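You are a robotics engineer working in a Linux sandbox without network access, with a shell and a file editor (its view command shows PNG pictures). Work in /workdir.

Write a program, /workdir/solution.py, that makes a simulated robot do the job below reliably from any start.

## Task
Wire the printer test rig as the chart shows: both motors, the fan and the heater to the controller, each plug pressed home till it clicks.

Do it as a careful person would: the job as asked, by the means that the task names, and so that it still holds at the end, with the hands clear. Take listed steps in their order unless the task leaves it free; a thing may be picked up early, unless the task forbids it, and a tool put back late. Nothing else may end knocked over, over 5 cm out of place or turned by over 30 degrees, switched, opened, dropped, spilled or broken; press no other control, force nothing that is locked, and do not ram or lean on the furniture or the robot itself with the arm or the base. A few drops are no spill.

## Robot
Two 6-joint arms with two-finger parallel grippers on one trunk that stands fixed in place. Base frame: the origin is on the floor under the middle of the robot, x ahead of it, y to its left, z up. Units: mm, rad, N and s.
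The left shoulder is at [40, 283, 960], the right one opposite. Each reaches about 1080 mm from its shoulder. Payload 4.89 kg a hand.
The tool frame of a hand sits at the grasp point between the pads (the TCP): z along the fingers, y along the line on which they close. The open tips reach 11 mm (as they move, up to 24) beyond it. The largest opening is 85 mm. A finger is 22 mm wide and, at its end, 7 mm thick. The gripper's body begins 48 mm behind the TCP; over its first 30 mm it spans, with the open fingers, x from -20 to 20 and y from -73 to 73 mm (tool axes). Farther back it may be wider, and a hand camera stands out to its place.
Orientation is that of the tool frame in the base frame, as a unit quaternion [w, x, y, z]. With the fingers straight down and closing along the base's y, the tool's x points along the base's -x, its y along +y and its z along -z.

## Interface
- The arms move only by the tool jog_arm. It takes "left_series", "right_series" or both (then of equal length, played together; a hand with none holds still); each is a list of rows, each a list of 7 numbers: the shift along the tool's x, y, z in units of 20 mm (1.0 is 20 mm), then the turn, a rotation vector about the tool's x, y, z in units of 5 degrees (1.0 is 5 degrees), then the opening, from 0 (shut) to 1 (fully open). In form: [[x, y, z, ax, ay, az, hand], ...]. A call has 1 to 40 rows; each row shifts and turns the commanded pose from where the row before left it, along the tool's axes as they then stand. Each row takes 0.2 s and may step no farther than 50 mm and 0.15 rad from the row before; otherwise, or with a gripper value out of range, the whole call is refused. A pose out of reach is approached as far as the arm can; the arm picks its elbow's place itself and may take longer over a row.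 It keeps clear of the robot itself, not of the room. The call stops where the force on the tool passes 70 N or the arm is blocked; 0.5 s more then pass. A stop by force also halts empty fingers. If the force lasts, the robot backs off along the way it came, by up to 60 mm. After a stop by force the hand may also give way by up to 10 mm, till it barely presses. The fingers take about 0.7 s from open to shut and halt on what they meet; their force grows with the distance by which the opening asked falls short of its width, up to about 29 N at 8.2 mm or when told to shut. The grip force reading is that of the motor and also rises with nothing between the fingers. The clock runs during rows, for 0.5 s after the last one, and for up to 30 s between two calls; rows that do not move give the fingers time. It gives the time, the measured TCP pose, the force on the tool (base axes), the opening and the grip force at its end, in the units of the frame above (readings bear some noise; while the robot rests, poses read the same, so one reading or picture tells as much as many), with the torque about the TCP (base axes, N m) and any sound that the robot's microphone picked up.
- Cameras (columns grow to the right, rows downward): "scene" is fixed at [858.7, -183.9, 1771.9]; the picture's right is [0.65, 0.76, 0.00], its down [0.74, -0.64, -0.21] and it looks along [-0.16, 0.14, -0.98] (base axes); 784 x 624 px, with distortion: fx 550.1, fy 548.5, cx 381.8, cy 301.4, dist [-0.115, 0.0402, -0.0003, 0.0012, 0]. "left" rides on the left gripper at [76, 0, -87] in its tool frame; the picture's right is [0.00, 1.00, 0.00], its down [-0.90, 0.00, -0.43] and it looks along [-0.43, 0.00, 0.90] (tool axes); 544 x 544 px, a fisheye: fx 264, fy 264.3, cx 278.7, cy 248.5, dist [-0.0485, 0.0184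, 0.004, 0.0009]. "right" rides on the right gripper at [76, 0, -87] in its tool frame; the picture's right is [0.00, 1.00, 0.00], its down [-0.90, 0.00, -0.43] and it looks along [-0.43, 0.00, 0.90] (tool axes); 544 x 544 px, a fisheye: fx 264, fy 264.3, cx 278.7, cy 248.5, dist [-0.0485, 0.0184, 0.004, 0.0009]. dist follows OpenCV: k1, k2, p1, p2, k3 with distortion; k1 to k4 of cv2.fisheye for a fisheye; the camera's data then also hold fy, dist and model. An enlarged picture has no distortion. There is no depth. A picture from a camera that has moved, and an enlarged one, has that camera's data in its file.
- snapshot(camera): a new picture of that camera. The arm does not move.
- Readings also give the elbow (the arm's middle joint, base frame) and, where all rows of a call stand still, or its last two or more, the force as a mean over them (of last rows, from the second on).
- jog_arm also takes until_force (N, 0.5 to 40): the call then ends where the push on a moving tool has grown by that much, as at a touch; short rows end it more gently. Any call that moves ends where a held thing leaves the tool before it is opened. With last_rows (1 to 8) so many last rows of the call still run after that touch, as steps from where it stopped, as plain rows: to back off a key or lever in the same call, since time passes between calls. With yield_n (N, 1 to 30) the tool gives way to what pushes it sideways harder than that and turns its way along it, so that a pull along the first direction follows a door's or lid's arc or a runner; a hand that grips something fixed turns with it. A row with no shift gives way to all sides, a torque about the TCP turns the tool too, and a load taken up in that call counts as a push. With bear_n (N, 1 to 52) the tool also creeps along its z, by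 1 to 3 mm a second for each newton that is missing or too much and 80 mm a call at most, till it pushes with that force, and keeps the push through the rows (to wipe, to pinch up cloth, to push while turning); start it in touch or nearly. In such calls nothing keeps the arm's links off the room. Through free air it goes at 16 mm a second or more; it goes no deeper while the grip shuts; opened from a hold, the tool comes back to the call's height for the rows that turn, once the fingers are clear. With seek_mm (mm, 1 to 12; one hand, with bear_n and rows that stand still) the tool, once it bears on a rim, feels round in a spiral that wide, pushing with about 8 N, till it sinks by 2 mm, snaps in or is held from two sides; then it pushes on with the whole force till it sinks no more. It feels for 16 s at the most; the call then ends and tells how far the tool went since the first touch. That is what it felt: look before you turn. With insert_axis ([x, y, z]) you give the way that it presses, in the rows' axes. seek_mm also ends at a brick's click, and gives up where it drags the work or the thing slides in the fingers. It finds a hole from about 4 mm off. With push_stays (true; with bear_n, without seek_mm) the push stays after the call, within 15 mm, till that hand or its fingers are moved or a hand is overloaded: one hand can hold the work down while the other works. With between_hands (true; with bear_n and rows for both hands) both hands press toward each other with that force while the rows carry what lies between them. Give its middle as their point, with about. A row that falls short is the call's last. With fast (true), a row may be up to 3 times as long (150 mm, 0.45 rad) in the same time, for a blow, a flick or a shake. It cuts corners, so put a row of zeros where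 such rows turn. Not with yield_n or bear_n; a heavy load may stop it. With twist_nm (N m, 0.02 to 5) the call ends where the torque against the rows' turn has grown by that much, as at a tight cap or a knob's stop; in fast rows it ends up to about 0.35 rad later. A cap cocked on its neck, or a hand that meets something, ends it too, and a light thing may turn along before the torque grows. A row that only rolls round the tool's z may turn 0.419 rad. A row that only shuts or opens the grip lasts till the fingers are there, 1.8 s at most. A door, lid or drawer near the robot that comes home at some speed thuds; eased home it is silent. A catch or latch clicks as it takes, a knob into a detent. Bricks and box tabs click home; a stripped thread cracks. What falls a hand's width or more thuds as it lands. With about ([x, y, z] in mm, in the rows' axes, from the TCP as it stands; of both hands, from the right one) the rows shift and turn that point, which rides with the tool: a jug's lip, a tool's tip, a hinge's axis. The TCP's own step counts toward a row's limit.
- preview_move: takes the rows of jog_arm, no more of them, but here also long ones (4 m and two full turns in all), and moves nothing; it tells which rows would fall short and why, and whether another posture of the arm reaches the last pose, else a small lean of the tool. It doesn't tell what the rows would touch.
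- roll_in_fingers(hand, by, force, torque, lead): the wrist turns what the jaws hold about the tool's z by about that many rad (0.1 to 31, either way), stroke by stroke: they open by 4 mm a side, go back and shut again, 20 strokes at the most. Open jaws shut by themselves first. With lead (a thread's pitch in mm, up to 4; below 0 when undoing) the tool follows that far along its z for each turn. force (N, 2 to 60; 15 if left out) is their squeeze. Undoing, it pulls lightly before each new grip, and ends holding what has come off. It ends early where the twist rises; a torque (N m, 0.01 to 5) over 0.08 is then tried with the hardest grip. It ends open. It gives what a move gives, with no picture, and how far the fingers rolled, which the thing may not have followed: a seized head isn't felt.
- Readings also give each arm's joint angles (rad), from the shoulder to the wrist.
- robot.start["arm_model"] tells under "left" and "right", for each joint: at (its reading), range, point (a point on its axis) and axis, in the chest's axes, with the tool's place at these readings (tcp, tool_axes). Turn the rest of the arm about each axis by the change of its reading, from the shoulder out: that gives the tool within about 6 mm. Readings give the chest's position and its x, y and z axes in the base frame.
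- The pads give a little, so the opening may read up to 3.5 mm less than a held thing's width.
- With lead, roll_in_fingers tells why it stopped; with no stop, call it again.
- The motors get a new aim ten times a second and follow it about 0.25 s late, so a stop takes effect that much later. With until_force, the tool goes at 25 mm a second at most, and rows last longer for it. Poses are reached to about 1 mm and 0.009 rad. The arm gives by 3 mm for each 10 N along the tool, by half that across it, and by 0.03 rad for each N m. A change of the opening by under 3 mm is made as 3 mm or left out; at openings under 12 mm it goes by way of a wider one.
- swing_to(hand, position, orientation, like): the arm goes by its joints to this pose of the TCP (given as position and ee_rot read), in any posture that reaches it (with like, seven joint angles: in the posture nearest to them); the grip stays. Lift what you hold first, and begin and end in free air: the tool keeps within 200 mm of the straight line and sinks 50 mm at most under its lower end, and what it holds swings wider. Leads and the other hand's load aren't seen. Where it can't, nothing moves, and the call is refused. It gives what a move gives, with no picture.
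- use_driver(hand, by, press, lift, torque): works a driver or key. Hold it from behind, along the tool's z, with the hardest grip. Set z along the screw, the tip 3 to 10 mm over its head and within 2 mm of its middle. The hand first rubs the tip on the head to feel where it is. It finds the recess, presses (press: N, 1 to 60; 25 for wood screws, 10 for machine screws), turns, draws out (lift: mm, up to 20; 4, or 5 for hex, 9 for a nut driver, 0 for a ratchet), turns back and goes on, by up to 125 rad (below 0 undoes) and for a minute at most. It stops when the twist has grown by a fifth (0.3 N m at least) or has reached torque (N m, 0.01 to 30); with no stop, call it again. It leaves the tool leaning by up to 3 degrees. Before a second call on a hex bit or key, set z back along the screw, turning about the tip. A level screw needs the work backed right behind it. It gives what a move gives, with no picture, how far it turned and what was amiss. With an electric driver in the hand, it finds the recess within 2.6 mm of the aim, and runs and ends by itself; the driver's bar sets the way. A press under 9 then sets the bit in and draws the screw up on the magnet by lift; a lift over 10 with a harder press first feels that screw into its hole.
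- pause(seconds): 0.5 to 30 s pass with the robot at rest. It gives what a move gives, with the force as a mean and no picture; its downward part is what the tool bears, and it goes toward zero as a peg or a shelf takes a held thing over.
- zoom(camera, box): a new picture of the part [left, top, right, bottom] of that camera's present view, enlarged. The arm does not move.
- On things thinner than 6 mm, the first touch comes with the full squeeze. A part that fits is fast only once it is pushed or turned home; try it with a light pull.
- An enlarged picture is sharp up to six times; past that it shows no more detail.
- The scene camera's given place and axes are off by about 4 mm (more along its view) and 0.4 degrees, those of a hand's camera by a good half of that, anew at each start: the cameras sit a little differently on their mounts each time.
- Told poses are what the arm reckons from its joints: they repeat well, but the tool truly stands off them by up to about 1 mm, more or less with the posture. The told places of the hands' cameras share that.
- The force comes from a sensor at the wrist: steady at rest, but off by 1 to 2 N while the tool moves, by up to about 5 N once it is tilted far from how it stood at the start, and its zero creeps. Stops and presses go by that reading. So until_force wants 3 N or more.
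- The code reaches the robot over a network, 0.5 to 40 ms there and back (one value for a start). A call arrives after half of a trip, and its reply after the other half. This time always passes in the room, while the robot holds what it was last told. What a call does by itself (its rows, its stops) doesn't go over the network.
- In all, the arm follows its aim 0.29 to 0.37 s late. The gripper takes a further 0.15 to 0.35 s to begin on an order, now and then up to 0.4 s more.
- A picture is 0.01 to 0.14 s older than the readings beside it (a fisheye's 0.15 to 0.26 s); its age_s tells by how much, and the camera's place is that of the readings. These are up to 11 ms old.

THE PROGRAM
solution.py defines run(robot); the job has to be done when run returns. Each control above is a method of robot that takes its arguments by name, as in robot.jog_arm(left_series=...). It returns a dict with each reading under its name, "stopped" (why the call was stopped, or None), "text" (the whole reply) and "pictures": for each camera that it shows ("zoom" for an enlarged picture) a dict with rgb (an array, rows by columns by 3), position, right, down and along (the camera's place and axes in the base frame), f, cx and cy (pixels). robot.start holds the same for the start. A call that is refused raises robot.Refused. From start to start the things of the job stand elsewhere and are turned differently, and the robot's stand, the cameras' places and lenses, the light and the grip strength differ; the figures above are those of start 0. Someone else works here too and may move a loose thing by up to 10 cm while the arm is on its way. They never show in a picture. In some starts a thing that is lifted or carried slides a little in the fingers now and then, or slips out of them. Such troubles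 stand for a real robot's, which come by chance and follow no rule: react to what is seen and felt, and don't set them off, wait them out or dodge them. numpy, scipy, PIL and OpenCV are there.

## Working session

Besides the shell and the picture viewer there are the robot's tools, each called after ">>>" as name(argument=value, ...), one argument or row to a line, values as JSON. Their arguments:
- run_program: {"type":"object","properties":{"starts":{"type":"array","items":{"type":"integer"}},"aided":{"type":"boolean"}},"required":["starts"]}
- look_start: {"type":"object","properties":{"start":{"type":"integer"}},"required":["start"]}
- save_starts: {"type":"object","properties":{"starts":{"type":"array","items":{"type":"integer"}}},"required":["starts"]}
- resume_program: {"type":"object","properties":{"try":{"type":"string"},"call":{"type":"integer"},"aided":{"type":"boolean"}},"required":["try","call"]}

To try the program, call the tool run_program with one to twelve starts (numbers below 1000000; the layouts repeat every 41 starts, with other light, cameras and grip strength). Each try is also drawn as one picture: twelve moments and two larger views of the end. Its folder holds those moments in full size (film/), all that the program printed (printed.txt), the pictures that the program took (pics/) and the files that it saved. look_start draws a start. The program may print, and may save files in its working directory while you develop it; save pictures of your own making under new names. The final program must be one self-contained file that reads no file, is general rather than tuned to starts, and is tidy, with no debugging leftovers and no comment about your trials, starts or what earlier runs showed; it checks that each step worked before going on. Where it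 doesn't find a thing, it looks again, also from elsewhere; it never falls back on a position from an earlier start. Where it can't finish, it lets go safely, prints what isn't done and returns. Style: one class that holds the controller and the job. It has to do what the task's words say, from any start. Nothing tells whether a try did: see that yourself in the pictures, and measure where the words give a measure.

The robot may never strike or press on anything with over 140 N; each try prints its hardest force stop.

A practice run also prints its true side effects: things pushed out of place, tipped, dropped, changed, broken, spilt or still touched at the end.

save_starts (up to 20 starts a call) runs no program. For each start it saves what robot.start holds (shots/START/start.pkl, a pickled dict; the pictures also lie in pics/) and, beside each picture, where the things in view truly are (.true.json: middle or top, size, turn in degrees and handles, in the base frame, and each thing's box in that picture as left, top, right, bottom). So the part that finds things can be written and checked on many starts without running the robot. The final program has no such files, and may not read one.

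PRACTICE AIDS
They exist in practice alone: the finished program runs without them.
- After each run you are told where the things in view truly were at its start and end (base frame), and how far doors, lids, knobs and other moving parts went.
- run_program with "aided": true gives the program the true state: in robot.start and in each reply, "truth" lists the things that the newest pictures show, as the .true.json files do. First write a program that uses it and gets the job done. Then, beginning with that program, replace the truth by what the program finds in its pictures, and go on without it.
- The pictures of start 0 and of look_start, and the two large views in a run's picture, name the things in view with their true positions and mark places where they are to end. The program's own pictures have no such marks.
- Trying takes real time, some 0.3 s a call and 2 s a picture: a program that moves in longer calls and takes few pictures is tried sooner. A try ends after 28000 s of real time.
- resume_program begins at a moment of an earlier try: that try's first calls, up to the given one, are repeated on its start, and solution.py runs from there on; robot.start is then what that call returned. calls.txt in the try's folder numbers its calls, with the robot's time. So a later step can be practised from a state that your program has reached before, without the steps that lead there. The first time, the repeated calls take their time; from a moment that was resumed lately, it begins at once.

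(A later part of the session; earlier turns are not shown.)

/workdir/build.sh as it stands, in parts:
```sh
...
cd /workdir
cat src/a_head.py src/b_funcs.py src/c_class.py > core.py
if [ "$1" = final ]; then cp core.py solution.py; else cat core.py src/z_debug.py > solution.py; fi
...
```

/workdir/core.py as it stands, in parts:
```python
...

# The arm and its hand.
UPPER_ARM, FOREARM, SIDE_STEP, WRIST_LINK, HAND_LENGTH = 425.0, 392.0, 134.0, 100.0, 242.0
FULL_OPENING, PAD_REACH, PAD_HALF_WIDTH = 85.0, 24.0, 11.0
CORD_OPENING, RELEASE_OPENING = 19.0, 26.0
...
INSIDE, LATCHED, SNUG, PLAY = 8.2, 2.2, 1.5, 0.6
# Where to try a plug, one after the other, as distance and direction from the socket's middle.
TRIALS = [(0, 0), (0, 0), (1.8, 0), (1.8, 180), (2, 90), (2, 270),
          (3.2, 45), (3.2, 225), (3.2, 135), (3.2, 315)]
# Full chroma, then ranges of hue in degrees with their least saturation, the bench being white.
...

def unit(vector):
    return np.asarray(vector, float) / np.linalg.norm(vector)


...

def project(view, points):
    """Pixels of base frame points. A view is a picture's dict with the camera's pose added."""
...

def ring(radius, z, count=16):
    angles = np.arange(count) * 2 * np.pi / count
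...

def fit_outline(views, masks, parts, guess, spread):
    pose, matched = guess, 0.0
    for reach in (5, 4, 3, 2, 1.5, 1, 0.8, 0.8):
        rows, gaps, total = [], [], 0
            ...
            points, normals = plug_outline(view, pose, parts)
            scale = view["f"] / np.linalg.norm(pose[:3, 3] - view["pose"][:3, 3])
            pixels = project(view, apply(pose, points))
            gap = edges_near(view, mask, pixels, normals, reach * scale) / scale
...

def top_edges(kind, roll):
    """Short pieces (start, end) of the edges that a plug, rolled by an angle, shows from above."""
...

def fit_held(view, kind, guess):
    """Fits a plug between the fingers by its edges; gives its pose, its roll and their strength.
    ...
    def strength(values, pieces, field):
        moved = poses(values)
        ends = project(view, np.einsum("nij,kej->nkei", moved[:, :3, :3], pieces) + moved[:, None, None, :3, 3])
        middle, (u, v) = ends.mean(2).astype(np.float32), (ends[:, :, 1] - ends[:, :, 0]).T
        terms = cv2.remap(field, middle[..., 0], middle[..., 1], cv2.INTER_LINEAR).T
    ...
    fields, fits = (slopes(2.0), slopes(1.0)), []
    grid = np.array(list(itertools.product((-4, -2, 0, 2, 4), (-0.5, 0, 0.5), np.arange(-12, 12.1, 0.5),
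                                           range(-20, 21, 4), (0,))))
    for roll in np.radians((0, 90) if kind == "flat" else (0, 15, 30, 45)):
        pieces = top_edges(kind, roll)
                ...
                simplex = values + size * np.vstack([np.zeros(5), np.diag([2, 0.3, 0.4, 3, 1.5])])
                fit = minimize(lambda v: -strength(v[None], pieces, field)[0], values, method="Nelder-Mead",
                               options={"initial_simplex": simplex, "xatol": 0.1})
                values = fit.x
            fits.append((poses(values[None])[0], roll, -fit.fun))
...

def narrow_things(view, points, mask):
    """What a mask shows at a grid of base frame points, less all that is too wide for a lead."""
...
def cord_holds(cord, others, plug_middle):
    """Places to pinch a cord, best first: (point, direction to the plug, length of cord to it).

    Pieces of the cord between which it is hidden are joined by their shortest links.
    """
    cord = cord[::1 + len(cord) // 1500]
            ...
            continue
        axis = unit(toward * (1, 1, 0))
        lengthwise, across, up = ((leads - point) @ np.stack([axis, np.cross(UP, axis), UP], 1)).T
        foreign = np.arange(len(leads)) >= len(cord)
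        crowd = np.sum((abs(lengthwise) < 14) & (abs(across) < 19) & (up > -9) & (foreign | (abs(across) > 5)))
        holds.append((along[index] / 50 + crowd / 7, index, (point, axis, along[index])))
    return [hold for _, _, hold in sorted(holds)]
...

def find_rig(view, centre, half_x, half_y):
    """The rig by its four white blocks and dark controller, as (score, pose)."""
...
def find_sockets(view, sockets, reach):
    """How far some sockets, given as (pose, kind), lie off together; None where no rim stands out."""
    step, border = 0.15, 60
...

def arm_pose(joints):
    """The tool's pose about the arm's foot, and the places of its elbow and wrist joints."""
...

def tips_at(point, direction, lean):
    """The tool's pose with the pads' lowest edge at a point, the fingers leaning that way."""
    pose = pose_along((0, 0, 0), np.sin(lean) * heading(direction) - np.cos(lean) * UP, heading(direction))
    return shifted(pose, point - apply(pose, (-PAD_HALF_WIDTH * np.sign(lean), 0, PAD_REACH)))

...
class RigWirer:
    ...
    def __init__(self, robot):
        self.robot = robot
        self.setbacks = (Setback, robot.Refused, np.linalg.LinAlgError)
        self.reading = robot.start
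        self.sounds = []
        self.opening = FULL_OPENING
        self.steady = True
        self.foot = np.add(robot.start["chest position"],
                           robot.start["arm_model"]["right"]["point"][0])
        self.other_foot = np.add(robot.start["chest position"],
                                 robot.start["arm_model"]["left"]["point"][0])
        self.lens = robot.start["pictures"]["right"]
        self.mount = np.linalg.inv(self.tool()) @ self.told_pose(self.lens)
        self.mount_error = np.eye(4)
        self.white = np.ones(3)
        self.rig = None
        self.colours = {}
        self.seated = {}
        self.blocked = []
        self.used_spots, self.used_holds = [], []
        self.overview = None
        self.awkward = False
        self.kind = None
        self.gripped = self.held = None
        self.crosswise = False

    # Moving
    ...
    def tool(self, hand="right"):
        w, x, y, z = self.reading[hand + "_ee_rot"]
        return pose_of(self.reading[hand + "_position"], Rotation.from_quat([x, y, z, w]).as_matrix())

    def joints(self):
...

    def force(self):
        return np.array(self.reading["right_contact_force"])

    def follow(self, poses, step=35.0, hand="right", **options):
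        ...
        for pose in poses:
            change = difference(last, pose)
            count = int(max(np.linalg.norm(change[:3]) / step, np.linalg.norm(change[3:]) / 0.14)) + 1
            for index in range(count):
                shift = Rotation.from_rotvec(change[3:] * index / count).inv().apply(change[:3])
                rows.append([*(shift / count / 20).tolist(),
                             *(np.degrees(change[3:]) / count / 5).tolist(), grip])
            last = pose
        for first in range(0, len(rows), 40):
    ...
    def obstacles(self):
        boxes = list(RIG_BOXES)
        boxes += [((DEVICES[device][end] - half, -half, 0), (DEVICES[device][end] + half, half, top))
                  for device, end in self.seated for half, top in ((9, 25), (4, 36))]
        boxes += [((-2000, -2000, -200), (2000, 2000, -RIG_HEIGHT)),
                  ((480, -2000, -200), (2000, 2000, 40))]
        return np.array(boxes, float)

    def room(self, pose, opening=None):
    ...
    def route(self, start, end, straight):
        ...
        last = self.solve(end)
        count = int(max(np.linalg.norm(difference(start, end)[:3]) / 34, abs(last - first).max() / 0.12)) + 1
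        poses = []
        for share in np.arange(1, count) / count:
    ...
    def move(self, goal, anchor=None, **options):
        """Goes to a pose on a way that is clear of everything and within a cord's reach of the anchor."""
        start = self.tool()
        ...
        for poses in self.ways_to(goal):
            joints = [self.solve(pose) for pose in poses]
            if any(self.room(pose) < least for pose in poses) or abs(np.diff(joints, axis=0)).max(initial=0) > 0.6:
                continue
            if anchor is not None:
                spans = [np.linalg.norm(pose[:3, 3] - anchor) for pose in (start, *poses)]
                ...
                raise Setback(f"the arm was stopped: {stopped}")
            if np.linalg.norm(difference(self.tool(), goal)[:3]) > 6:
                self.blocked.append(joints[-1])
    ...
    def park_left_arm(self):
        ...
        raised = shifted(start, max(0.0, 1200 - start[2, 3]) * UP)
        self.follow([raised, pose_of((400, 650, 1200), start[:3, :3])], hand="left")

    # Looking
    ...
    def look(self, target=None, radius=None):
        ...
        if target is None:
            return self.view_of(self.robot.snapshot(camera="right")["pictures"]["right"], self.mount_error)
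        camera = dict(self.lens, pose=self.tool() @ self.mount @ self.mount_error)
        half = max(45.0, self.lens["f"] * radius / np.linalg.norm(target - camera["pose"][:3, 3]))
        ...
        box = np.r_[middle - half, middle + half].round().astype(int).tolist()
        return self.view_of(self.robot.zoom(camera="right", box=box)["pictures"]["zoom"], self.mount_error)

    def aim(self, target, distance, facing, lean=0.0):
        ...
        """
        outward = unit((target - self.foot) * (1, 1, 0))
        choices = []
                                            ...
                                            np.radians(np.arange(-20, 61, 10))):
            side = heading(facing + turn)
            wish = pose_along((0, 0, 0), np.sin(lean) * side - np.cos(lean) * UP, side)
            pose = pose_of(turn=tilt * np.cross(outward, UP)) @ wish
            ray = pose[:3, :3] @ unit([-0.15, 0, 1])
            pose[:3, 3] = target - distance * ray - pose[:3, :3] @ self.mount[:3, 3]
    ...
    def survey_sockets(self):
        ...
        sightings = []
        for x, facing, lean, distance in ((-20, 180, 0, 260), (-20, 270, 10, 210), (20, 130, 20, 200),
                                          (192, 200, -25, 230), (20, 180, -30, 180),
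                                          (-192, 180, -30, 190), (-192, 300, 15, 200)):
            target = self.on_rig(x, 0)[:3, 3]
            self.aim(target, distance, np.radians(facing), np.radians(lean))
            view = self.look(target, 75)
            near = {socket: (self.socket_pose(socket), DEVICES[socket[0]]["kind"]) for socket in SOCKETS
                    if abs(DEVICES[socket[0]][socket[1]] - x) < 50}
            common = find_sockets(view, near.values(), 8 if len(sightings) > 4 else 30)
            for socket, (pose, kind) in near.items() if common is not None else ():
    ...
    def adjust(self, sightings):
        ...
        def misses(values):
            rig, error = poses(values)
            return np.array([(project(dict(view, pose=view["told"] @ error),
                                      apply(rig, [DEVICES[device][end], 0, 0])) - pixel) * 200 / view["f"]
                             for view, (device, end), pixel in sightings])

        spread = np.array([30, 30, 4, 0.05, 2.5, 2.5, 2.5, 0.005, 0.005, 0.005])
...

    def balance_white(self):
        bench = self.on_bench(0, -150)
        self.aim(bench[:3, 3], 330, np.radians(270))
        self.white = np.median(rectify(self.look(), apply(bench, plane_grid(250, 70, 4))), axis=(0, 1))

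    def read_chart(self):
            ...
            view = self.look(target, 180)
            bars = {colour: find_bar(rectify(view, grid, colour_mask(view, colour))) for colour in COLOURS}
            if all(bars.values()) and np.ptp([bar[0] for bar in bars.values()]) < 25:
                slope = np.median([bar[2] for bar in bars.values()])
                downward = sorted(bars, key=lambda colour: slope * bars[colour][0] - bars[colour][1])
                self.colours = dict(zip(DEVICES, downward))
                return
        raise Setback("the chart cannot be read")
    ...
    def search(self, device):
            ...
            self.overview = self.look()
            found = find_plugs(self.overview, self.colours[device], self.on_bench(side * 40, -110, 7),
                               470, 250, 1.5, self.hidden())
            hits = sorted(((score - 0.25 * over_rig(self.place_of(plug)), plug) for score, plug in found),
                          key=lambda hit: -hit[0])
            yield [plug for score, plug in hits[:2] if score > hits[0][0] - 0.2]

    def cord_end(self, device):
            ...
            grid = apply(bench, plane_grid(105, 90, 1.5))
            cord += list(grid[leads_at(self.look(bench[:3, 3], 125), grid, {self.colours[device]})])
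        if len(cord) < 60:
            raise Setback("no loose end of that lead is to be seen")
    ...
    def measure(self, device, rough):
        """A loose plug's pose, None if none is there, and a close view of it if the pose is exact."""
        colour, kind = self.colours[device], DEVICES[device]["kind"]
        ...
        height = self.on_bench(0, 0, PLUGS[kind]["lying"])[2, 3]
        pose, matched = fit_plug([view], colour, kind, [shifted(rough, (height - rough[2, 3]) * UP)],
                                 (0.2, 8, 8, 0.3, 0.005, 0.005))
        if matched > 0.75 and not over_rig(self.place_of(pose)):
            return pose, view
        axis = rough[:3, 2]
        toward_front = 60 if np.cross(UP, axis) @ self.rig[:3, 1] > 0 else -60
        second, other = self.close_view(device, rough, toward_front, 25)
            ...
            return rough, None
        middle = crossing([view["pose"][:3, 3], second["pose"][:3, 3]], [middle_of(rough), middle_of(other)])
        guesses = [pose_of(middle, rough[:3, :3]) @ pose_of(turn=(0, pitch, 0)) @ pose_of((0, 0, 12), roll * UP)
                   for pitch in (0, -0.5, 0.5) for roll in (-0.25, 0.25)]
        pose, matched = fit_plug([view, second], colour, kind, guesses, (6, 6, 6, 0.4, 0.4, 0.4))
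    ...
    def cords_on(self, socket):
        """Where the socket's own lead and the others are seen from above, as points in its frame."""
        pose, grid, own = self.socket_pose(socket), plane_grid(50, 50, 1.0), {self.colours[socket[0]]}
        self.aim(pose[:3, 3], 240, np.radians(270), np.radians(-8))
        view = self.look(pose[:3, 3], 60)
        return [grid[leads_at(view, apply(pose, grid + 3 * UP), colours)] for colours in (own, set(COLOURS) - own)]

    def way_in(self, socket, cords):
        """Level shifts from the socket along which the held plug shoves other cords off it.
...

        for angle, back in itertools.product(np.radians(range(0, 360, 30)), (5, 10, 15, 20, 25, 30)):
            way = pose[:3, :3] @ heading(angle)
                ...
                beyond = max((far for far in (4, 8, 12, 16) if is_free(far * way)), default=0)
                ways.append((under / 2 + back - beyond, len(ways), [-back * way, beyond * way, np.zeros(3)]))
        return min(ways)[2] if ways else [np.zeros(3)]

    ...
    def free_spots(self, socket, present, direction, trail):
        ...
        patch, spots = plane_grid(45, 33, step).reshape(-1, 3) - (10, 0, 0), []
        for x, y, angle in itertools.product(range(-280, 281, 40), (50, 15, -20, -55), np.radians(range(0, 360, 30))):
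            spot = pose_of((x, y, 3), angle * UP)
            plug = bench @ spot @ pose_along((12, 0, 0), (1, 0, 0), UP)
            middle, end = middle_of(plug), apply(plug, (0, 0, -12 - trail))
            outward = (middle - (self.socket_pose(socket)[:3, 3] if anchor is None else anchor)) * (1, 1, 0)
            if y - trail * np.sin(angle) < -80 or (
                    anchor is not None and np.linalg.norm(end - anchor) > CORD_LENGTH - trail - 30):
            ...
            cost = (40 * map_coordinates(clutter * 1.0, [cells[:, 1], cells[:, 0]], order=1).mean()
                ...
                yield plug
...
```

```bash
cd /workdir && cp core.py /tmp/core_before.py && cat > /tmp/tidy.py <<'E'
def sub(path, old, new):
    s=open(path).read(); assert s.count(old)==1,(path,old,s.count(old)); open(path,'w').write(s.replace(old,new))
def between(path, start, end, new):
    s=open(path).read(); a=s.index(start); b=s.index(end,a) if end else len(s); open(path,'w').write(s[:a]+new+s[b:])
A,B,C='src/a_head.py','src/b_funcs.py','src/c_class.py'

sub(A,'TRIALS = [(0, 0), (0, 0), (1.8, 0), (1.8, 180), (2, 90), (2, 270),\n          (3.2','NUDGES = [(0, 0), (0, 0), (1.8, 0), (1.8, 180), (2, 90), (2, 270),\n          (3.2')
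sub(A,'# Where to try a plug, one after the other, as distance','# Where to offer a plug, one after the other, as distance')
sub(C,'in TRIALS:','in NUDGES:')
sub(A,'# The arm and its hand.\n','# The arm and its hand; the stiffness along the tool is in N per mm.\n')
sub(A,'def unit(vector):','# Poses\n\ndef unit(vector):')
sub(A,'def project(view, points):','''def distance_between(first, second):
    return np.linalg.norm(first[:3, 3] - second[:3, 3])


def level(vector):
    return np.multiply(vector, (1, 1, 0))


# Pictures

def project(view, points):''')
sub(A,'def ring(radius, z, count=16):','# The shapes of the plugs, and fitting them to pictures\n\ndef ring(radius, z, count=16):')
sub(A,'''            scale = view["f"] / np.linalg.norm(pose[:3, 3] - view["pose"][:3, 3])
''','''            scale = view["f"] / distance_between(pose, view["pose"])
''')
sub(A,'''def fit_outline(views, masks, parts, guess, spread):
''','''def fit_outline(views, masks, parts, guess, spread):
    """Draws a shape's outline onto the masks' edges; gives its pose and the share matched."""
''')
between(A,'def top_edges(kind, roll):','def fit_held(','''def flat_edges(crosswise):
    """Lines along the edges that a flat plug shows from above."""
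    high, wide, nose_high, nose_wide, tip_high, tip_wide = (
        (8, 7.5, 4, 6, 2, 5.5) if crosswise else (7.5, 8, 6, 4, 5.5, 1.8))
    low, inner = high - 1.5, wide - 1.5
    lines = [[(x, -y, z), (x, y, z)]
             for x, y, z in ((tip_high, tip_wide, 13), (low, inner, 0), (high, inner, -1.5),
                             (high, inner, -22.5), (low, inner, -24))]
    right = [[(high, inner, -2), (high, inner, -22)],
             [(-low, 4.5, -24), (-low, inner, -24)],
             [(low, inner, 0), (low, wide, -1.5), (low, wide, -3.5)],
             [(nose_high, nose_wide, 1.5), (nose_high, nose_wide, 11), (tip_high, tip_wide, 13)]]
    return lines + [np.multiply(line, (1, side, 1)) for side in (-1, 1) for line in right]


def round_edges(roll):
    """Lines along the edges that a round plug with its six-sided body shows from above."""
    corners = [(np.cos(a), np.sin(a)) for a in roll + np.radians(np.arange(-150, 151, 60))
               if np.cos(a) > -0.2]
    lines = [[(radius * x, radius * y, z) for x, y in corners]
             for radius, z in ((6.3, -0.25), (6.9, -22.95), (6.15, -24))]
    lines += [[(6.9 * x, 6.9 * y, z) for z in (-1, -22 if x > 0.3 else -3)] for x, y in corners]
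    tip = [(0, 2.85 * np.sin(a), 7.2 + 2.8 * np.cos(a)) for a in np.linspace(-1.57, 1.57, 7)]
    return lines + [[(0, -2.85, 3.5), *tip, (0, 2.85, 3.5)]]


def top_edges(kind, roll):
    """Short pieces (start, end) of the edges that a plug, rolled by an angle, shows from above."""
    lines = [[(radius * np.cos(a), radius * np.sin(a), z) for a in np.linspace(-1, 1, 5)]
             for radius, z in ((3.9, -24.4), (2.8, -33.55), (2.2, -34.15))]
    lines += [[(0, side * 3.85, -25), (0, side * 2.8, -33.6)] for side in (-1, 1)]
    pieces = []
    for line in lines + (flat_edges(roll > 0) if kind == "flat" else round_edges(roll)):
        for start, end in zip(line, line[1:]):
            spacing = 2.5 if abs(end[2] - start[2]) > 5 else 1.0
            count = 2 + int(np.linalg.norm(np.subtract(end, start)) / spacing)
            points = np.linspace(start, end, count)
            pieces += zip(points, points[1:])
    return np.array(pieces)


''')
sub(A,'''        ends = project(view, np.einsum("nij,kej->nkei", moved[:, :3, :3], pieces) + moved[:, None, None, :3, 3])
''','''        turned = np.einsum("nij,kej->nkei", moved[:, :3, :3], pieces)
        ends = project(view, turned + moved[:, None, None, :3, 3])
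''')
sub(A,'''    grid = np.array(list(itertools.product((-4, -2, 0, 2, 4), (-0.5, 0, 0.5), np.arange(-12, 12.1, 0.5),
                                           range(-20, 21, 4), (0,))))
''','''    grid = np.array(list(itertools.product(
        (-4, -2, 0, 2, 4), (-0.5, 0, 0.5), np.arange(-12, 12.1, 0.5), range(-20, 21, 4), (0,))))
''')
sub(A,'''                fit = minimize(lambda v: -strength(v[None], pieces, field)[0], values, method="Nelder-Mead",
                               options=''','''                fit = minimize(lambda v: -strength(v[None], pieces, field)[0], values,
                               method="Nelder-Mead",
                               options=''')

sub(B,'def narrow_things(view, points, mask):','# Finding the leads\n\ndef narrow_things(view, points, mask):')
sub(B,'axis = unit(toward * (1, 1, 0))','axis = unit(level(toward))')
sub(B,'''        crowd = np.sum((abs(lengthwise) < 14) & (abs(across) < 19) & (up > -9) & (foreign | (abs(across) > 5)))
''','''        between_fingers = (abs(lengthwise) < 14) & (abs(across) < 19) & (up > -9)
        crowd = np.sum(between_fingers & (foreign | (abs(across) > 5)))
''')
sub(B,'''    """Places to pinch a cord, best first: (point, direction to the plug, length of cord to it).

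    Pieces of the cord between which it is hidden are joined by their shortest links.
''','''    """Places to pinch a cord, best first, as (point, direction to the plug, trail).

    The trail is the length of cord from the point to the plug's middle. Pieces of the cord
    between which it is hidden are joined by their shortest links.
''')
sub(B,'def find_rig(view, centre','# Finding the rig and reading the chart\n\ndef find_rig(view, centre')
sub(B,'''"""How far some sockets, given as (pose, kind), lie off together; None where no rim stands out."""''','''"""How far some sockets, given as (pose, kind), lie off together; None if no rim shows."""''')
sub(B,'def arm_pose(joints):','# The arm and its hand\n\ndef arm_pose(joints):')
sub(B,'''    pose = pose_along((0, 0, 0), np.sin(lean) * heading(direction) - np.cos(lean) * UP, heading(direction))
''','''    pose = leaning(direction, lean)
''')
sub(B,'def tips_at(point, direction, lean):','''def grips(kind):
    """Ways to grip a lying plug, best first, as (cost, slant, skew, bank, height).

    The angles are in degrees: skew turns the fingers about the upright, bank about the plug.
    """
    best, heights = (31, (1.5, 3.0, 5.0)) if kind == "flat" else (35, (1.5, 3.0))
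    return sorted((abs(slant - best) / 8 + abs(skew) / 2.5 + abs(bank) / 6 + height - 1.5,
                   slant, skew, bank, height)
                  for slant, skew, bank, height in itertools.product(
                      range(25, 56, 5), (0, -4, 4, -8, 8), (0, -3, 3, -6, 6), heights))


def leaning(direction, lean):
    """The hand turned with its camera toward a direction, the fingers leaning that way."""
    side = heading(direction)
    return pose_along((0, 0, 0), np.sin(lean) * side - np.cos(lean) * UP, side)


def tips_at(point, direction, lean):''')

sub(C,'''        self.setbacks = (Setback, robot.Refused, np.linalg.LinAlgError)
        self.reading = robot.start
        self.sounds = []
        self.opening = FULL_OPENING
        self.steady = True
        self.foot = np.add(robot.start["chest position"],
                           robot.start["arm_model"]["right"]["point"][0])
        self.other_foot = np.add(robot.start["chest position"],
                                 robot.start["arm_model"]["left"]["point"][0])
        self.lens = robot.start["pictures"]["right"]
        self.mount = np.linalg.inv(self.tool()) @ self.told_pose(self.lens)
        self.mount_error = np.eye(4)
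        self.white = np.ones(3)
        self.rig = None
        self.colours = {}
        self.seated = {}
        self.blocked = []
        self.used_spots, self.used_holds = [], []
        self.overview = None
        self.awkward = False
        self.kind = None
        self.gripped = self.held = None
        self.crosswise = False
''','''        self.setbacks = (Setback, robot.Refused, ValueError)

        self.reading = robot.start
        self.sounds = []
        self.steady = True
        self.opening = FULL_OPENING
        self.foot, self.other_foot = (
            np.add(robot.start["chest position"], robot.start["arm_model"][hand]["point"][0])
            for hand in ("right", "left"))
        self.blocked = []  # joint angles that the arm did not get to

        self.lens = robot.start["pictures"]["right"]
        self.mount = np.linalg.inv(self.tool()) @ self.told_pose(self.lens)
        self.mount_error = np.eye(4)
        self.white = np.ones(3)
        self.overview = None

        self.rig = None
        self.colours = {}  # of each device's lead
        self.seated = {}  # for each socket that is done, the most that its plug may stand up
        self.used_spots, self.used_holds = [], []
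        self.awkward = False  # whether the last plug could not be gripped where it lay

        self.kind = None
        self.gripped = self.held = None  # the plug in the tool frame, as planned and as seen
        self.crosswise = False
''')
sub(C,'''        return pose_of(self.reading[hand + "_position"], Rotation.from_quat([x, y, z, w]).as_matrix())
''','''        turn = Rotation.from_quat([x, y, z, w]).as_matrix()
        return pose_of(self.reading[hand + "_position"], turn)
''')
sub(C,'''    def force(self):
''','''    def width(self):
        return self.reading["right_gripper_width"]

    def force(self):
''')
s=open(C).read(); k=s.index('def force(self)'); s=s[:k]+s[k:].replace('self.reading["right_gripper_width"]','self.width()'); open(C,'w').write(s)
sub(C,'''            change = difference(last, pose)
            count = int(max(np.linalg.norm(change[:3]) / step, np.linalg.norm(change[3:]) / 0.14)) + 1
            for index in range(count):
                shift = Rotation.from_rotvec(change[3:] * index / count).inv().apply(change[:3])
                rows.append([*(shift / count / 20).tolist(),
                             *(np.degrees(change[3:]) / count / 5).tolist(), grip])
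''','''            way, turn = difference(last, pose).reshape(2, 3)
            count = int(max(np.linalg.norm(way) / step, np.linalg.norm(turn) / 0.14)) + 1
            for index in range(count):
                shift = Rotation.from_rotvec(turn * index / count).inv().apply(way)
                rows.append([*(shift / count / 20).tolist(),
                             *(np.degrees(turn) / count / 5).tolist(), grip])
''')
sub(C,'''        boxes = list(RIG_BOXES)
        boxes += [((DEVICES[device][end] - half, -half, 0), (DEVICES[device][end] + half, half, top))
                  for device, end in self.seated for half, top in ((9, 25), (4, 36))]
        boxes += [((-2000, -2000, -200), (2000, 2000, -RIG_HEIGHT)),
                  ((480, -2000, -200), (2000, 2000, 40))]
        return np.array(boxes, float)
''','''        """Boxes in the rig frame: its parts, the seated plugs, the bench and what is beyond it."""
        plugs = [((x - half, -half, 0), (x + half, half, top))
                 for x in (DEVICES[device][end] for device, end in self.seated)
                 for half, top in ((9, 25), (4, 36))]
        bench = ((-2000, -2000, -200), (2000, 2000, -RIG_HEIGHT))
        beyond = ((480, -2000, -200), (2000, 2000, 40))
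        return np.array([*RIG_BOXES, *plugs, bench, beyond], float)
''')
sub(C,'''        count = int(max(np.linalg.norm(difference(start, end)[:3]) / 34, abs(last - first).max() / 0.12)) + 1
''','''        count = int(max(distance_between(start, end) / 34, abs(last - first).max() / 0.12)) + 1
''')
sub(C,'''"""Goes to a pose on a way that is clear of everything and within a cord's reach of the anchor."""''','''"""Goes to a pose on a way that is clear and within a cord's reach of the anchor."""''')
sub(C,'''            joints = [self.solve(pose) for pose in poses]
            if any(self.room(pose) < least for pose in poses) or abs(np.diff(joints, axis=0)).max(initial=0) > 0.6:
                continue
''','''            if any(self.room(pose) < least for pose in poses):
                continue
            joints = [self.solve(pose) for pose in poses]
            if abs(np.diff(joints, axis=0)).max(initial=0) > 0.6:
                continue
''')
sub(C,'''np.linalg.norm(difference(self.tool(), goal)[:3]) > 6''','''distance_between(self.tool(), goal) > 6''')
sub(C,'''        self.follow([raised, pose_of((400, 650, 1200), start[:3, :3])], hand="left")
''','''        parked = pose_of((400, 650, 1200), start[:3, :3])
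        self.follow([raised, parked], hand="left")
        if distance_between(self.tool("left"), parked) > 100:
            raise Setback("the left arm did not get out of the way")
''')
sub(C,'''            return self.view_of(self.robot.snapshot(camera="right")["pictures"]["right"], self.mount_error)
''','''            picture = self.robot.snapshot(camera="right")["pictures"]["right"]
            return self.view_of(picture, self.mount_error)
''')
sub(C,'''        return self.view_of(self.robot.zoom(camera="right", box=box)["pictures"]["zoom"], self.mount_error)
''','''        picture = self.robot.zoom(camera="right", box=box)["pictures"]["zoom"]
        return self.view_of(picture, self.mount_error)
''')
sub(C,'unit((target - self.foot) * (1, 1, 0))','unit(level(target - self.foot))')
sub(C,'''            side = heading(facing + turn)
            wish = pose_along((0, 0, 0), np.sin(lean) * side - np.cos(lean) * UP, side)
            pose = pose_of(turn=tilt * np.cross(outward, UP)) @ wish
''','''            pose = pose_of(turn=tilt * np.cross(outward, UP)) @ leaning(facing + turn, lean)
''')
sub(C,'''        for x, facing, lean, distance in ((-20, 180, 0, 260), (-20, 270, 10, 210), (20, 130, 20, 200),
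                                          (192, 200, -25, 230), (20, 180, -30, 180),
                                          (-192, 180, -30, 190), (-192, 300, 15, 200)):
''','''        for x, facing, lean, distance in (
                (-20, 180, 0, 260), (-20, 270, 10, 210), (20, 130, 20, 200), (192, 200, -25, 230),
                (20, 180, -30, 180), (-192, 180, -30, 190), (-192, 300, 15, 200)):
''')
sub(C,'''            near = {socket: (self.socket_pose(socket), DEVICES[socket[0]]["kind"]) for socket in SOCKETS
                    if abs(DEVICES[socket[0]][socket[1]] - x) < 50}
''','''            near = {(device, end): (self.socket_pose((device, end)), DEVICES[device]["kind"])
                    for device, end in SOCKETS if abs(DEVICES[device][end] - x) < 50}
''')
sub(C,'''            return np.array([(project(dict(view, pose=view["told"] @ error),
                                      apply(rig, [DEVICES[device][end], 0, 0])) - pixel) * 200 / view["f"]
                             for view, (device, end), pixel in sightings])
''','''            return np.array([(project(dict(view, pose=view["told"] @ error),
                                      apply(rig, [DEVICES[device][end], 0, 0])) - pixel)
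                             * 200 / view["f"] for view, (device, end), pixel in sightings])
''')
sub(C,'''        self.white = np.median(rectify(self.look(), apply(bench, plane_grid(250, 70, 4))), axis=(0, 1))
''','''        top = rectify(self.look(), apply(bench, plane_grid(250, 70, 4)))
        self.white = np.median(top, axis=(0, 1))
''')
sub(C,'''    def balance_white(self):
''','''    def balance_white(self):
        """Takes the colour of the bare bench for white."""
''')
sub(C,'''            bars = {colour: find_bar(rectify(view, grid, colour_mask(view, colour))) for colour in COLOURS}
''','''            bars = {colour: find_bar(rectify(view, grid, colour_mask(view, colour)))
                    for colour in COLOURS}
''')
sub(C,'''                downward = sorted(bars, key=lambda colour: slope * bars[colour][0] - bars[colour][1])
                self.colours = dict(zip(DEVICES, downward))
''','''                depths = {colour: slope * bar[0] - bar[1] for colour, bar in bars.items()}
                self.colours = dict(zip(DEVICES, sorted(depths, key=depths.get)))
''')
sub(C,'''            found = find_plugs(self.overview, self.colours[device], self.on_bench(side * 40, -110, 7),
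                               470, 250, 1.5, self.hidden())
            hits = sorted(((score - 0.25 * over_rig(self.place_of(plug)), plug) for score, plug in found),
                          key=lambda hit: -hit[0])
''','''            found = find_plugs(self.overview, self.colours[device],
                               self.on_bench(side * 40, -110, 7), 470, 250, 1.5, self.hidden())
            hits = [(score - 0.25 * over_rig(self.place_of(plug)), plug) for score, plug in found]
            hits.sort(key=lambda hit: -hit[0])
''')
sub(C,'''            cord += list(grid[leads_at(self.look(bench[:3, 3], 125), grid, {self.colours[device]})])
''','''            cord += list(carve([self.look(bench[:3, 3], 125)], grid, {self.colours[device]}))
''')
sub(C,'''"""A loose plug's pose, None if none is there, and a close view of it if the pose is exact."""''','''"""A loose plug's pose (None if none is there) and, if that is exact, a view of it."""''')
sub(C,'''        pose, matched = fit_plug([view], colour, kind, [shifted(rough, (height - rough[2, 3]) * UP)],
                                 (0.2, 8, 8, 0.3, 0.005, 0.005))
''','''        lying = shifted(rough, (height - rough[2, 3]) * UP)
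        pose, matched = fit_plug([view], colour, kind, [lying], (0.2, 8, 8, 0.3, 0.005, 0.005))
''')
sub(C,'''        axis = rough[:3, 2]
        toward_front = 60 if np.cross(UP, axis) @''','''        toward_front = 60 if np.cross(UP, rough[:3, 2]) @''')
sub(C,'''        middle = crossing([view["pose"][:3, 3], second["pose"][:3, 3]], [middle_of(rough), middle_of(other)])
        guesses = [pose_of(middle, rough[:3, :3]) @ pose_of(turn=(0, pitch, 0)) @ pose_of((0, 0, 12), roll * UP)
''','''        middle = pose_of(crossing([view["pose"][:3, 3], second["pose"][:3, 3]],
                                  [middle_of(rough), middle_of(other)]), rough[:3, :3])
        guesses = [middle @ pose_of(turn=(0, pitch, 0)) @ pose_of((0, 0, 12), roll * UP)
''')
sub(C,'''        """Where the socket's own lead and the others are seen from above, as points in its frame."""
        pose, grid, own = self.socket_pose(socket), plane_grid(50, 50, 1.0), {self.colours[socket[0]]}
''','''        """Where a socket's own lead and the others show from above, as points in its frame."""
        pose, grid = self.socket_pose(socket), plane_grid(50, 50, 1.0)
        own = {self.colours[socket[0]]}
''')
sub(C,'''        return [grid[leads_at(view, apply(pose, grid + 3 * UP), colours)] for colours in (own, set(COLOURS) - own)]
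''','''        return [grid[leads_at(view, apply(pose, grid + 3 * UP), colours)]
                for colours in (own, set(COLOURS) - own)]
''')
sub(C,'np.radians(range(0, 360, 30)), (5, 10, 15, 20, 25, 30)):','np.radians(range(0, 360, 30)), range(5, 31, 5)):')
sub(C,'''                ways.append((under / 2 + back - beyond, len(ways), [-back * way, beyond * way, np.zeros(3)]))
''','''                shifts = [-back * way, beyond * way, np.zeros(3)]
                ways.append((under / 2 + back - beyond, len(ways), shifts))
''')
sub(C,'''        for x, y, angle in itertools.product(range(-280, 281, 40), (50, 15, -20, -55), np.radians(range(0, 360, 30))):
''','''        source = self.socket_pose(socket)[:3, 3] if anchor is None else anchor
        for x, y, angle in itertools.product(range(-280, 281, 40), (50, 15, -20, -55),
                                             np.radians(range(0, 360, 30))):
''')
sub(C,'''            outward = (middle - (self.socket_pose(socket)[:3, 3] if anchor is None else anchor)) * (1, 1, 0)
''','''            outward = level(middle - source)
''')
sub(C,'''                    + abs(np.linalg.norm(outward) - 230) / 80 + np.linalg.norm(middle - present) / 300
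''','''                    + abs(np.linalg.norm(outward) - 230) / 80
                    + np.linalg.norm(middle - present) / 300
''')
sub(C,'''            if all(self.plan_grasp(socket, plug @ pose_of(turn=(turn, 0, 0)), most=2.5) for turn in (0, -0.3, 0.3)):
''','''            if all(self.plan_grasp(socket, plug @ pose_of(turn=(turn, 0, 0)), most=2.5)
                   for turn in (0, -0.3, 0.3)):
''')
sub(C,'''        The plug itself comes first if the view shows it free, then its cord as seen from three sides.
        """
        if view is not None and min(finger_room(view, pose_along(plug[:3, 3], plug[:3, 2], UP))) > 27:
            yield middle_of(plug) + 3 * UP, unit(plug[:3, 2] * (1, 1, 0)), 0.0
''','''        The plug comes first if the view shows it free, then its cord as seen from three sides.
        """
        lying = pose_along(plug[:3, 3], plug[:3, 2], UP)
        if view is not None and min(finger_room(view, lying)) > 27:
            yield middle_of(plug) + 3 * UP, unit(level(plug[:3, 2])), 0.0
''')
sub(C,'''        space = apply(bench, np.vstack([plane_grid(160, 160, 2.5) + z * UP for z in range(0, 85, 3)]))
''','''        layer = plane_grid(160, 160, 2.5)
        space = apply(bench, np.vstack([layer + z * UP for z in range(0, 85, 3)]))
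''')
sub(C,'''    def plan_relocation(self, socket, rough, view):
        """The opening and the tool's poses to pinch a lead, lift its plug and lay it in a free place."""''','''    def plan_relocation(self, socket, plug, view):
        """The opening and the tool's poses to pinch a lead, to lift it and to lay it down."""''')
sub(C,'self.find_holds(socket[0], rough, view)','self.find_holds(socket[0], plug, view)')
sub(C,'0.6 * (middle_of(rough) - tips) * (1, 1, 0) + height * UP','0.6 * level(middle_of(plug) - tips) + height * UP')
sub(C,'self.free_spots(socket, middle_of(rough), axis, trail), 8)','self.free_spots(socket, middle_of(plug), axis, trail), 8)')
sub(C,'''                way = [shifted(laid, forward * spot[:3, 2] + up * UP)
                       for forward, up in ((ahead, height), (0.2 * trail + 10, 0.3 * height), (0, 0))]
''','''                way = [shifted(laid, forward * spot[:3, 2] + up * UP) for forward, up in
                       ((ahead, height), (0.2 * trail + 10, 0.3 * height), (0, 0))]
''')
sub(C,'''"""Picks up a plug that lies awkwardly, if need be by its cord, and lays it in a free place."""''','''"""Moves a plug that lies awkwardly to a free place, if need be by its cord."""''')
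sub(C,'''            pose = self.socket_pose(socket) @ pose_along((0, 0, 0), -UP, heading(side)) @ np.linalg.inv(held)
''','''            pose = self.socket_pose(socket) @ leaning(side, 0) @ np.linalg.inv(held)
''')
sub(C,'''            plug = max((plug @ pose_of(turn=k * np.pi / 2 * UP) for k in range(4)), key=lambda p: p[2, 0])
''','''            faces = [plug @ pose_of(turn=k * np.pi / 2 * UP) for k in range(4)]
            plug = max(faces, key=lambda face: face[2, 0])
''')
between(C,'        choices = sorted((abs(slant','            held = plug_in_tool(','''        for cost, slant, skew, bank, height in grips(kind):
            opening = 2 * PLUGS[kind]["half"][1] + 7 + 0.7 * abs(skew)
            passes_cord = cord >= (opening / 2 + 8 if height < 5 else 12)
            if cost > most or body < opening / 2 + 14 or not passes_cord:
                continue
''')
sub(C,'''        front = apply(np.linalg.inv(held), [(x, 0, PAD_REACH) for x in (-PAD_HALF_WIDTH, PAD_HALF_WIDTH)])[:, 2].max()
''','''        corners = [(x, 0, PAD_REACH) for x in (-PAD_HALF_WIDTH, PAD_HALF_WIDTH)]
        front = apply(np.linalg.inv(held), corners)[:, 2].max()
''')
sub(C,'0.12 * load * (1, 1, 0) - depth * UP','0.12 * level(load) - depth * UP')
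sub(C,'''"""Presses on the back of a plug that stands in its socket, with a finger each side of the cord."""''','''"""Presses on the back of a plug standing in its socket, a finger each side of the cord."""''')
sub(C,'''        pose = self.reachable_tips(back + (height + 4) * UP, np.radians((90, 0, 45)), RELEASE_OPENING)
''','''        tips = back + (height + 4) * UP
        pose = self.reachable_tips(tips, np.radians((90, 0, 45)), RELEASE_OPENING)
''')
sub(C,'''        if (not self.clicked()) if height is None else height > LATCHED:
            raise''','''        home = self.clicked() if height is None else height < LATCHED
        if not home:
            raise''')
sub(C,'''    def connect(self, socket):
        """Gets the right plug into a socket, till it clicks."""''','''    def set_up(self):
        self.locate_rig()
        self.balance_white()
        self.read_chart()

    def connect(self, socket):
        """Gets the right plug into a socket till it clicks, and looks whether it is home."""''')
sub(C,'''        self.park_left_arm()
        self.attempt(2, self.locate_rig)
        if self.rig is not None:
            self.attempt(2, self.balance_white)
            self.attempt(2, self.read_chart)
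''','''        self.attempt(2, self.park_left_arm)
        self.attempt(3, self.set_up)
''')
E
python3 /tmp/tidy.py && ./build.sh && awk 'length>100{print FILENAME":"FNR":"$0}' src/[abc]_*.py; python3 - <<'E'
import sys; sys.path[:0]=['/tmp','/workdir']
import core_before as b, core as a, numpy as np
for k,r in (('flat',0),('flat',np.pi/2),('round',0),('round',0.26)):
    x,y=a.top_edges(k,r),b.top_edges(k,r); key=lambda z: np.array(sorted(map(tuple,z.reshape(len(z),-1).round(6)))); print(x.shape,np.allclose(key(x),key(y)))
print(np.allclose(a.tips_at(np.array([1,2,3.]),0.4,0.3),b.tips_at(np.array([1,2,3.]),0.4,0.3)), np.allclose(a.leaning(1.2,0),b.pose_along((0,0,0),-b.UP,b.heading(1.2))))
E
```

```text
(144, 2, 3) True
(144, 2, 3) True
(139, 2, 3) True
(115, 2, 3) True
True True
```

>>> run_program(
  starts=[84],
  aided=true,
)

```text
start 84: the program ran to its end; ended at 1052 s after 625 calls; force stops 0; side effects: none; picture: runs/036_start84/film.png
truly, at the start (base frame, mm): red lead middle [366.0, -177.0, 743.0]; red plug middle [261.0, -136.0, 747.0], turned -32.0 degrees; red plug middle [285.0, -99.0, 747.0], turned -24.0 degrees; green lead middle [502.0, 1.0, 743.0]; green plug middle [405.0, -52.0, 747.0], turned 19.0 degrees; green plug middle [387.0, -12.0, 747.0], turned 46.0 degrees; blue lead middle [880.0, -94.0, 742.0]; blue plug middle [971.0, -157.0, 746.0], turned 147.0 degrees; blue plug middle [989.0, -119.0, 746.0], turned -44.0 degrees; yellow lead middle [885.0, -46.0, 744.0]; yellow plug middle [998.0, -31.0, 746.0], turned 22.0 degrees; yellow plug middle [978.0, 9.0, 746.0], turned 142.0 degrees; wiring chart middle [613.0, 334.0, 873.0], turned -1.0 degrees
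truly, at the end (base frame, mm): red lead middle [490.0, 74.0, 885.0]; red plug middle [570.0, 82.0, 790.0], turned 1.0 degrees; red plug middle [395.0, 82.0, 791.0], turned 0.0 degrees; green lead middle [555.0, 137.0, 814.0]; green plug middle [610.0, 82.0, 791.0], turned -180.0 degrees; green plug middle [480.0, 82.0, 790.0], turned 0.0 degrees; blue lead middle [723.0, 83.0, 806.0]; blue plug middle [779.0, 82.0, 795.0], turned -98.0 degrees; blue plug middle [650.0, 82.0, 792.0], turned 29.0 degrees; yellow lead middle [759.0, 84.0, 804.0]; yellow plug middle [690.0, 82.0, 792.0], turned -150.0 degrees; yellow plug middle [865.0, 82.0, 792.0], turned -85.0 degrees
```

```bash
cd /workdir && python3 v/odd.py runs/036_*
```

```text
== runs/036_start84
fan,dev #185 m m take h045:.63 h046:.67 in PRESS_FROM_BEHIND#231 * in sh2.55 !'the plug is not home')
fan,dev #250 sh2.59 PRESS_FROM_BEHIND#256 in sh2.92 !'the plug is not home')
fan,dev #278 sh2.63 PRESS_FROM_BEHIND#284 in sh2.59 !'the plug is not home')
fan,dev #306 sh2.37 PRESS_FROM_BEHIND#312 in sh2.61 !'the plug is not home')
fan,dev #334 sh2.88 PRESS_FROM_BEHIND#340 in sh2.47 !'the plug is not home')
fan,dev #362 sh2.71 PRESS_FROM_BEHIND#368 in sh3.22 !'the plug is not home')
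heater,con #466 cover83@077 m take h081:.61 h082:.66 * in sh0.28 sh-0.0 sh0.50 sh0.11 sh0.20 sh0.71 sh0.52 sh0.58
fan,dev #525 cover83@091 sh3.28 PRESS_FROM_BEHIND#531 in sh-2.8 sh0.04 sh0.24 sh-0.1 sh0.25 sh0.52 sh2.49 sh0.38 sh0.52
fan,dev #576 cover84@102 sh-2.6 PRESS_FROM_BEHIND#582 in sh0
   final -0.1>-0.0 0.51>0.18 0.11>0.10 0.06>0.23 0.77>1.00 0.17>-0.2 0.28>0.53 0.51>0.75
```

```bash
cd /workdir && R=runs/036_start84; ls $R/d/*.png | sed -n '39,50p;91,93p;102,112p' | xargs -n1 basename | tr '\n' ' '; python3 v/mont.py /tmp/m.png 4 400 $R/d/v040*.png $R/d/v041*.png $R/d/v045*.png $R/d/v046*.png $R/d/v047*.png $R/d/v048*.png $R/d/v091*.png $R/d/v093*.png; awk '/> connect \[fan,device\]/{n++} n==1' $R/log.txt | cut -c1-150 | sed -n '1,4p;30,72p'
```

```text
v039_cords_on.png v040_fetch.png v041_measure.png v042_measure.png v043_measure.png v044_take.png v045_check_hold.png v046_check_hold.png v047_standing_height.png v048_cords_on.png v049_standing_height.png v050_standing_height.png v091_cords_on.png v092_standing_height.png v093_standing_height.png v102_cords_on.png v103_standing_height.png v104_standing_height.png v105_standing_height.png v106_standing_height.png v107_standing_height.png v108_standing_height.png v109_standing_height.png v110_standing_height.png v111_standing_height.png v112_standing_height.png > connect [fan,device] #185
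> cords_on [fan,device] #185
    186 t291.8 P[781.1 100.5 936.2]z[  0  14 -99]x[  0 -99 -14] F [-0.3  0.4 -0.1] w 25.6 0.0 
    pic v039_cords_on
< fit_plug [P[ 980.8 -161.9  747. ]z[ 89 -45   0]x[  0   0 100],0.88]
    206 t329.1 P[ 953.9 -148.2  771.1]z[ 73 -37 -57]x[ 51 -26  82] F [ 0.9  0.8 -0.5] w 20.8 0.0 {'until_force': 6}
    207 t330.4 P[ 952.7 -147.8  764.7]z[ 73 -37 -57]x[ 51 -26  82] F [ 0.9  1.1 -1. ] w 20.8 0.1 {'until_force': 4}
    208 t332.4 P[ 952.7 -147.8  764.8]z[ 73 -37 -57]x[ 51 -26  82] F [ 0.8  1.  -0.9] w 14.1 41.3 
    209 t334.0 P[ 953.  -148.1  834.8]z[ 73 -37 -57]x[ 51 -26  82] F [ 0.7  1.4 -2.5] w 14.1 42.1 
> check_hold #209
    pic v045_check_hold
      truth in tool blue plug [-4.  -0.1 27.2] -116.0 90 [971.0, -157.0, 816.0]
< fit_held [P[ 982.4 -162.4  816.3]z[ 90 -44   0]x[ -1   0 100],0.00,0.63]
> insert [fan,device] #211
> way_in [fan,device] #211
< way_in [[0. 0. 0.]]
    212 t342.2 P[780.  -27.1 883.8]z[ -1  58 -82]x[ -1 -82 -58] F [0.1 0.2 0.1] w 14.1 42.0 
    213 t344.0 P[780.6  63.1 883.4]z[ -1  57 -82]x[  0 -82 -57] F [-0.1 -0.5  0.1] w 14.1 42.0 
    214 t345.4 P[780.2  63.4 832. ]z[ -1  58 -82]x[ -1 -82 -58] F [-0.1  0.6  1. ] w 14.1 41.8 
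> check_hold #214
    pic v046_check_hold
      truth in tool blue plug [-3.1  0.8 27.7] -90.0 0 [779.0, 82.0, 811.0]
< fit_held [P[779.6  82.2 799.6]z[   0    0 -100]x[  -1 -100    0],0.00,0.67]
    217 t349.9 P[781.3  64.1 824.4]z[ -1  58 -82]x[  0 -82 -58] F [-0.2  0.7  1. ] w 14.1 41.8 
> press 813.05 20 #217
    218 t351.1 P[781.   63.7 821.1]z[ -1  58 -82]x[  0 -82 -58] F [-0.8  0.   3.2] w 14.1 42.0 
    219 t352.2 P[780.9  63.7 820.5]z[ -1  58 -81]x[  0 -81 -58] F [-1.2  0.3  4.8] w 14.1 41.5 
    220 t353.2 P[780.8  63.7 819.5]z[ -1  58 -81]x[  0 -81 -58] F [-1.5  0.4  7.4] w 14.1 41.9 
    221 t354.2 P[780.7  63.7 818.4]z[ -1  58 -81]x[  0 -81 -58] F [-2.1 -0.3  8.4] w 14.1 41.5 
    222 t355.3 P[781.   63.4 817.7]z[ -1  59 -81]x[  0 -81 -59] F [-2.4 -0.4 10.9] w 14.1 41.7 
    223 t356.3 P[781.   63.4 817.3]z[ -1  59 -81]x[  0 -81 -59] F [-2.8 -0.7 13.3] w 14.1 42.1 
    224 t357.3 P[780.9  63.3 816.4]z[ -1  59 -81]x[  0 -81 -59] F [-2.3  1.7 15.9] w 14.1 41.8 
    225 t358.4 P[780.8  63.3 814.7]z[ -1  59 -81]x[  0 -81 -59] F [-0.9  0.4 15.9] w 14.1 41.6 
    226 t359.4 P[780.5  63.2 814. ]z[ -1  59 -81]x[  0 -81 -59] F [-2.2  0.  19. ] w 14.1 42.1 
    227 t360.4 P[780.5  63.  814. ]z[ -1  59 -80]x[  0 -80 -59] F [-3.2 -0.4 24.9] w 14.1 41.8 
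    228 t361.8 P[780.4  63.4 814.2]z[  0  59 -81]x[  0 -81 -59] F [2.  1.2 5.1] w 14.1 42.9 
< press True
> let_go [fan,device] #228
    229 t364.1 P[780.4  63.4 814.4]z[  0  59 -81]x[  0 -81 -59] F [0.3 0.2 0.2] w 26.4 0.0 
    230 t365.5 P[780.3  36.7 848.2]z[ -1  58 -81]x[  0 -81 -58] F [ 0.1  0.  -0.1] w 26.4 0.1 
    231 t371.5 P[780.8  37.6 980.3]z[ -1  58 -81]x[  0 -81 -58] F [ 0.  -0.3 -0.2] w 26.4 0.0 {'until_force': 4}
> press_from_behind [fan,device] 3.00 #231
    232 t377.8 P[780.8  82.2 886.1]z[   0    1 -100]x[  0 100   1] F [-0.5 -0.5 -0.3] w 26.4 0.0 
    233 t380.4 P[781.   82.4 835.8]z[   0    0 -100]x[  0 100   0] F [-0.6 -0.3  0. ] w 26.4 0.1 {'until_force': 6}
    234 t382.3 P[780.9  82.4 835.8]z[   0    0 -100]x[  0 100   0] F [-1.  -0.6  0.2] w 9.1 0.2 
> press 828.88 27 #234
    235 t383.5 P[780.9  82.4 832.1]z[   0    0 -100]x[  0 100   0] F [-1.1 -0.5  0.3] w 9.1 0.1 
```

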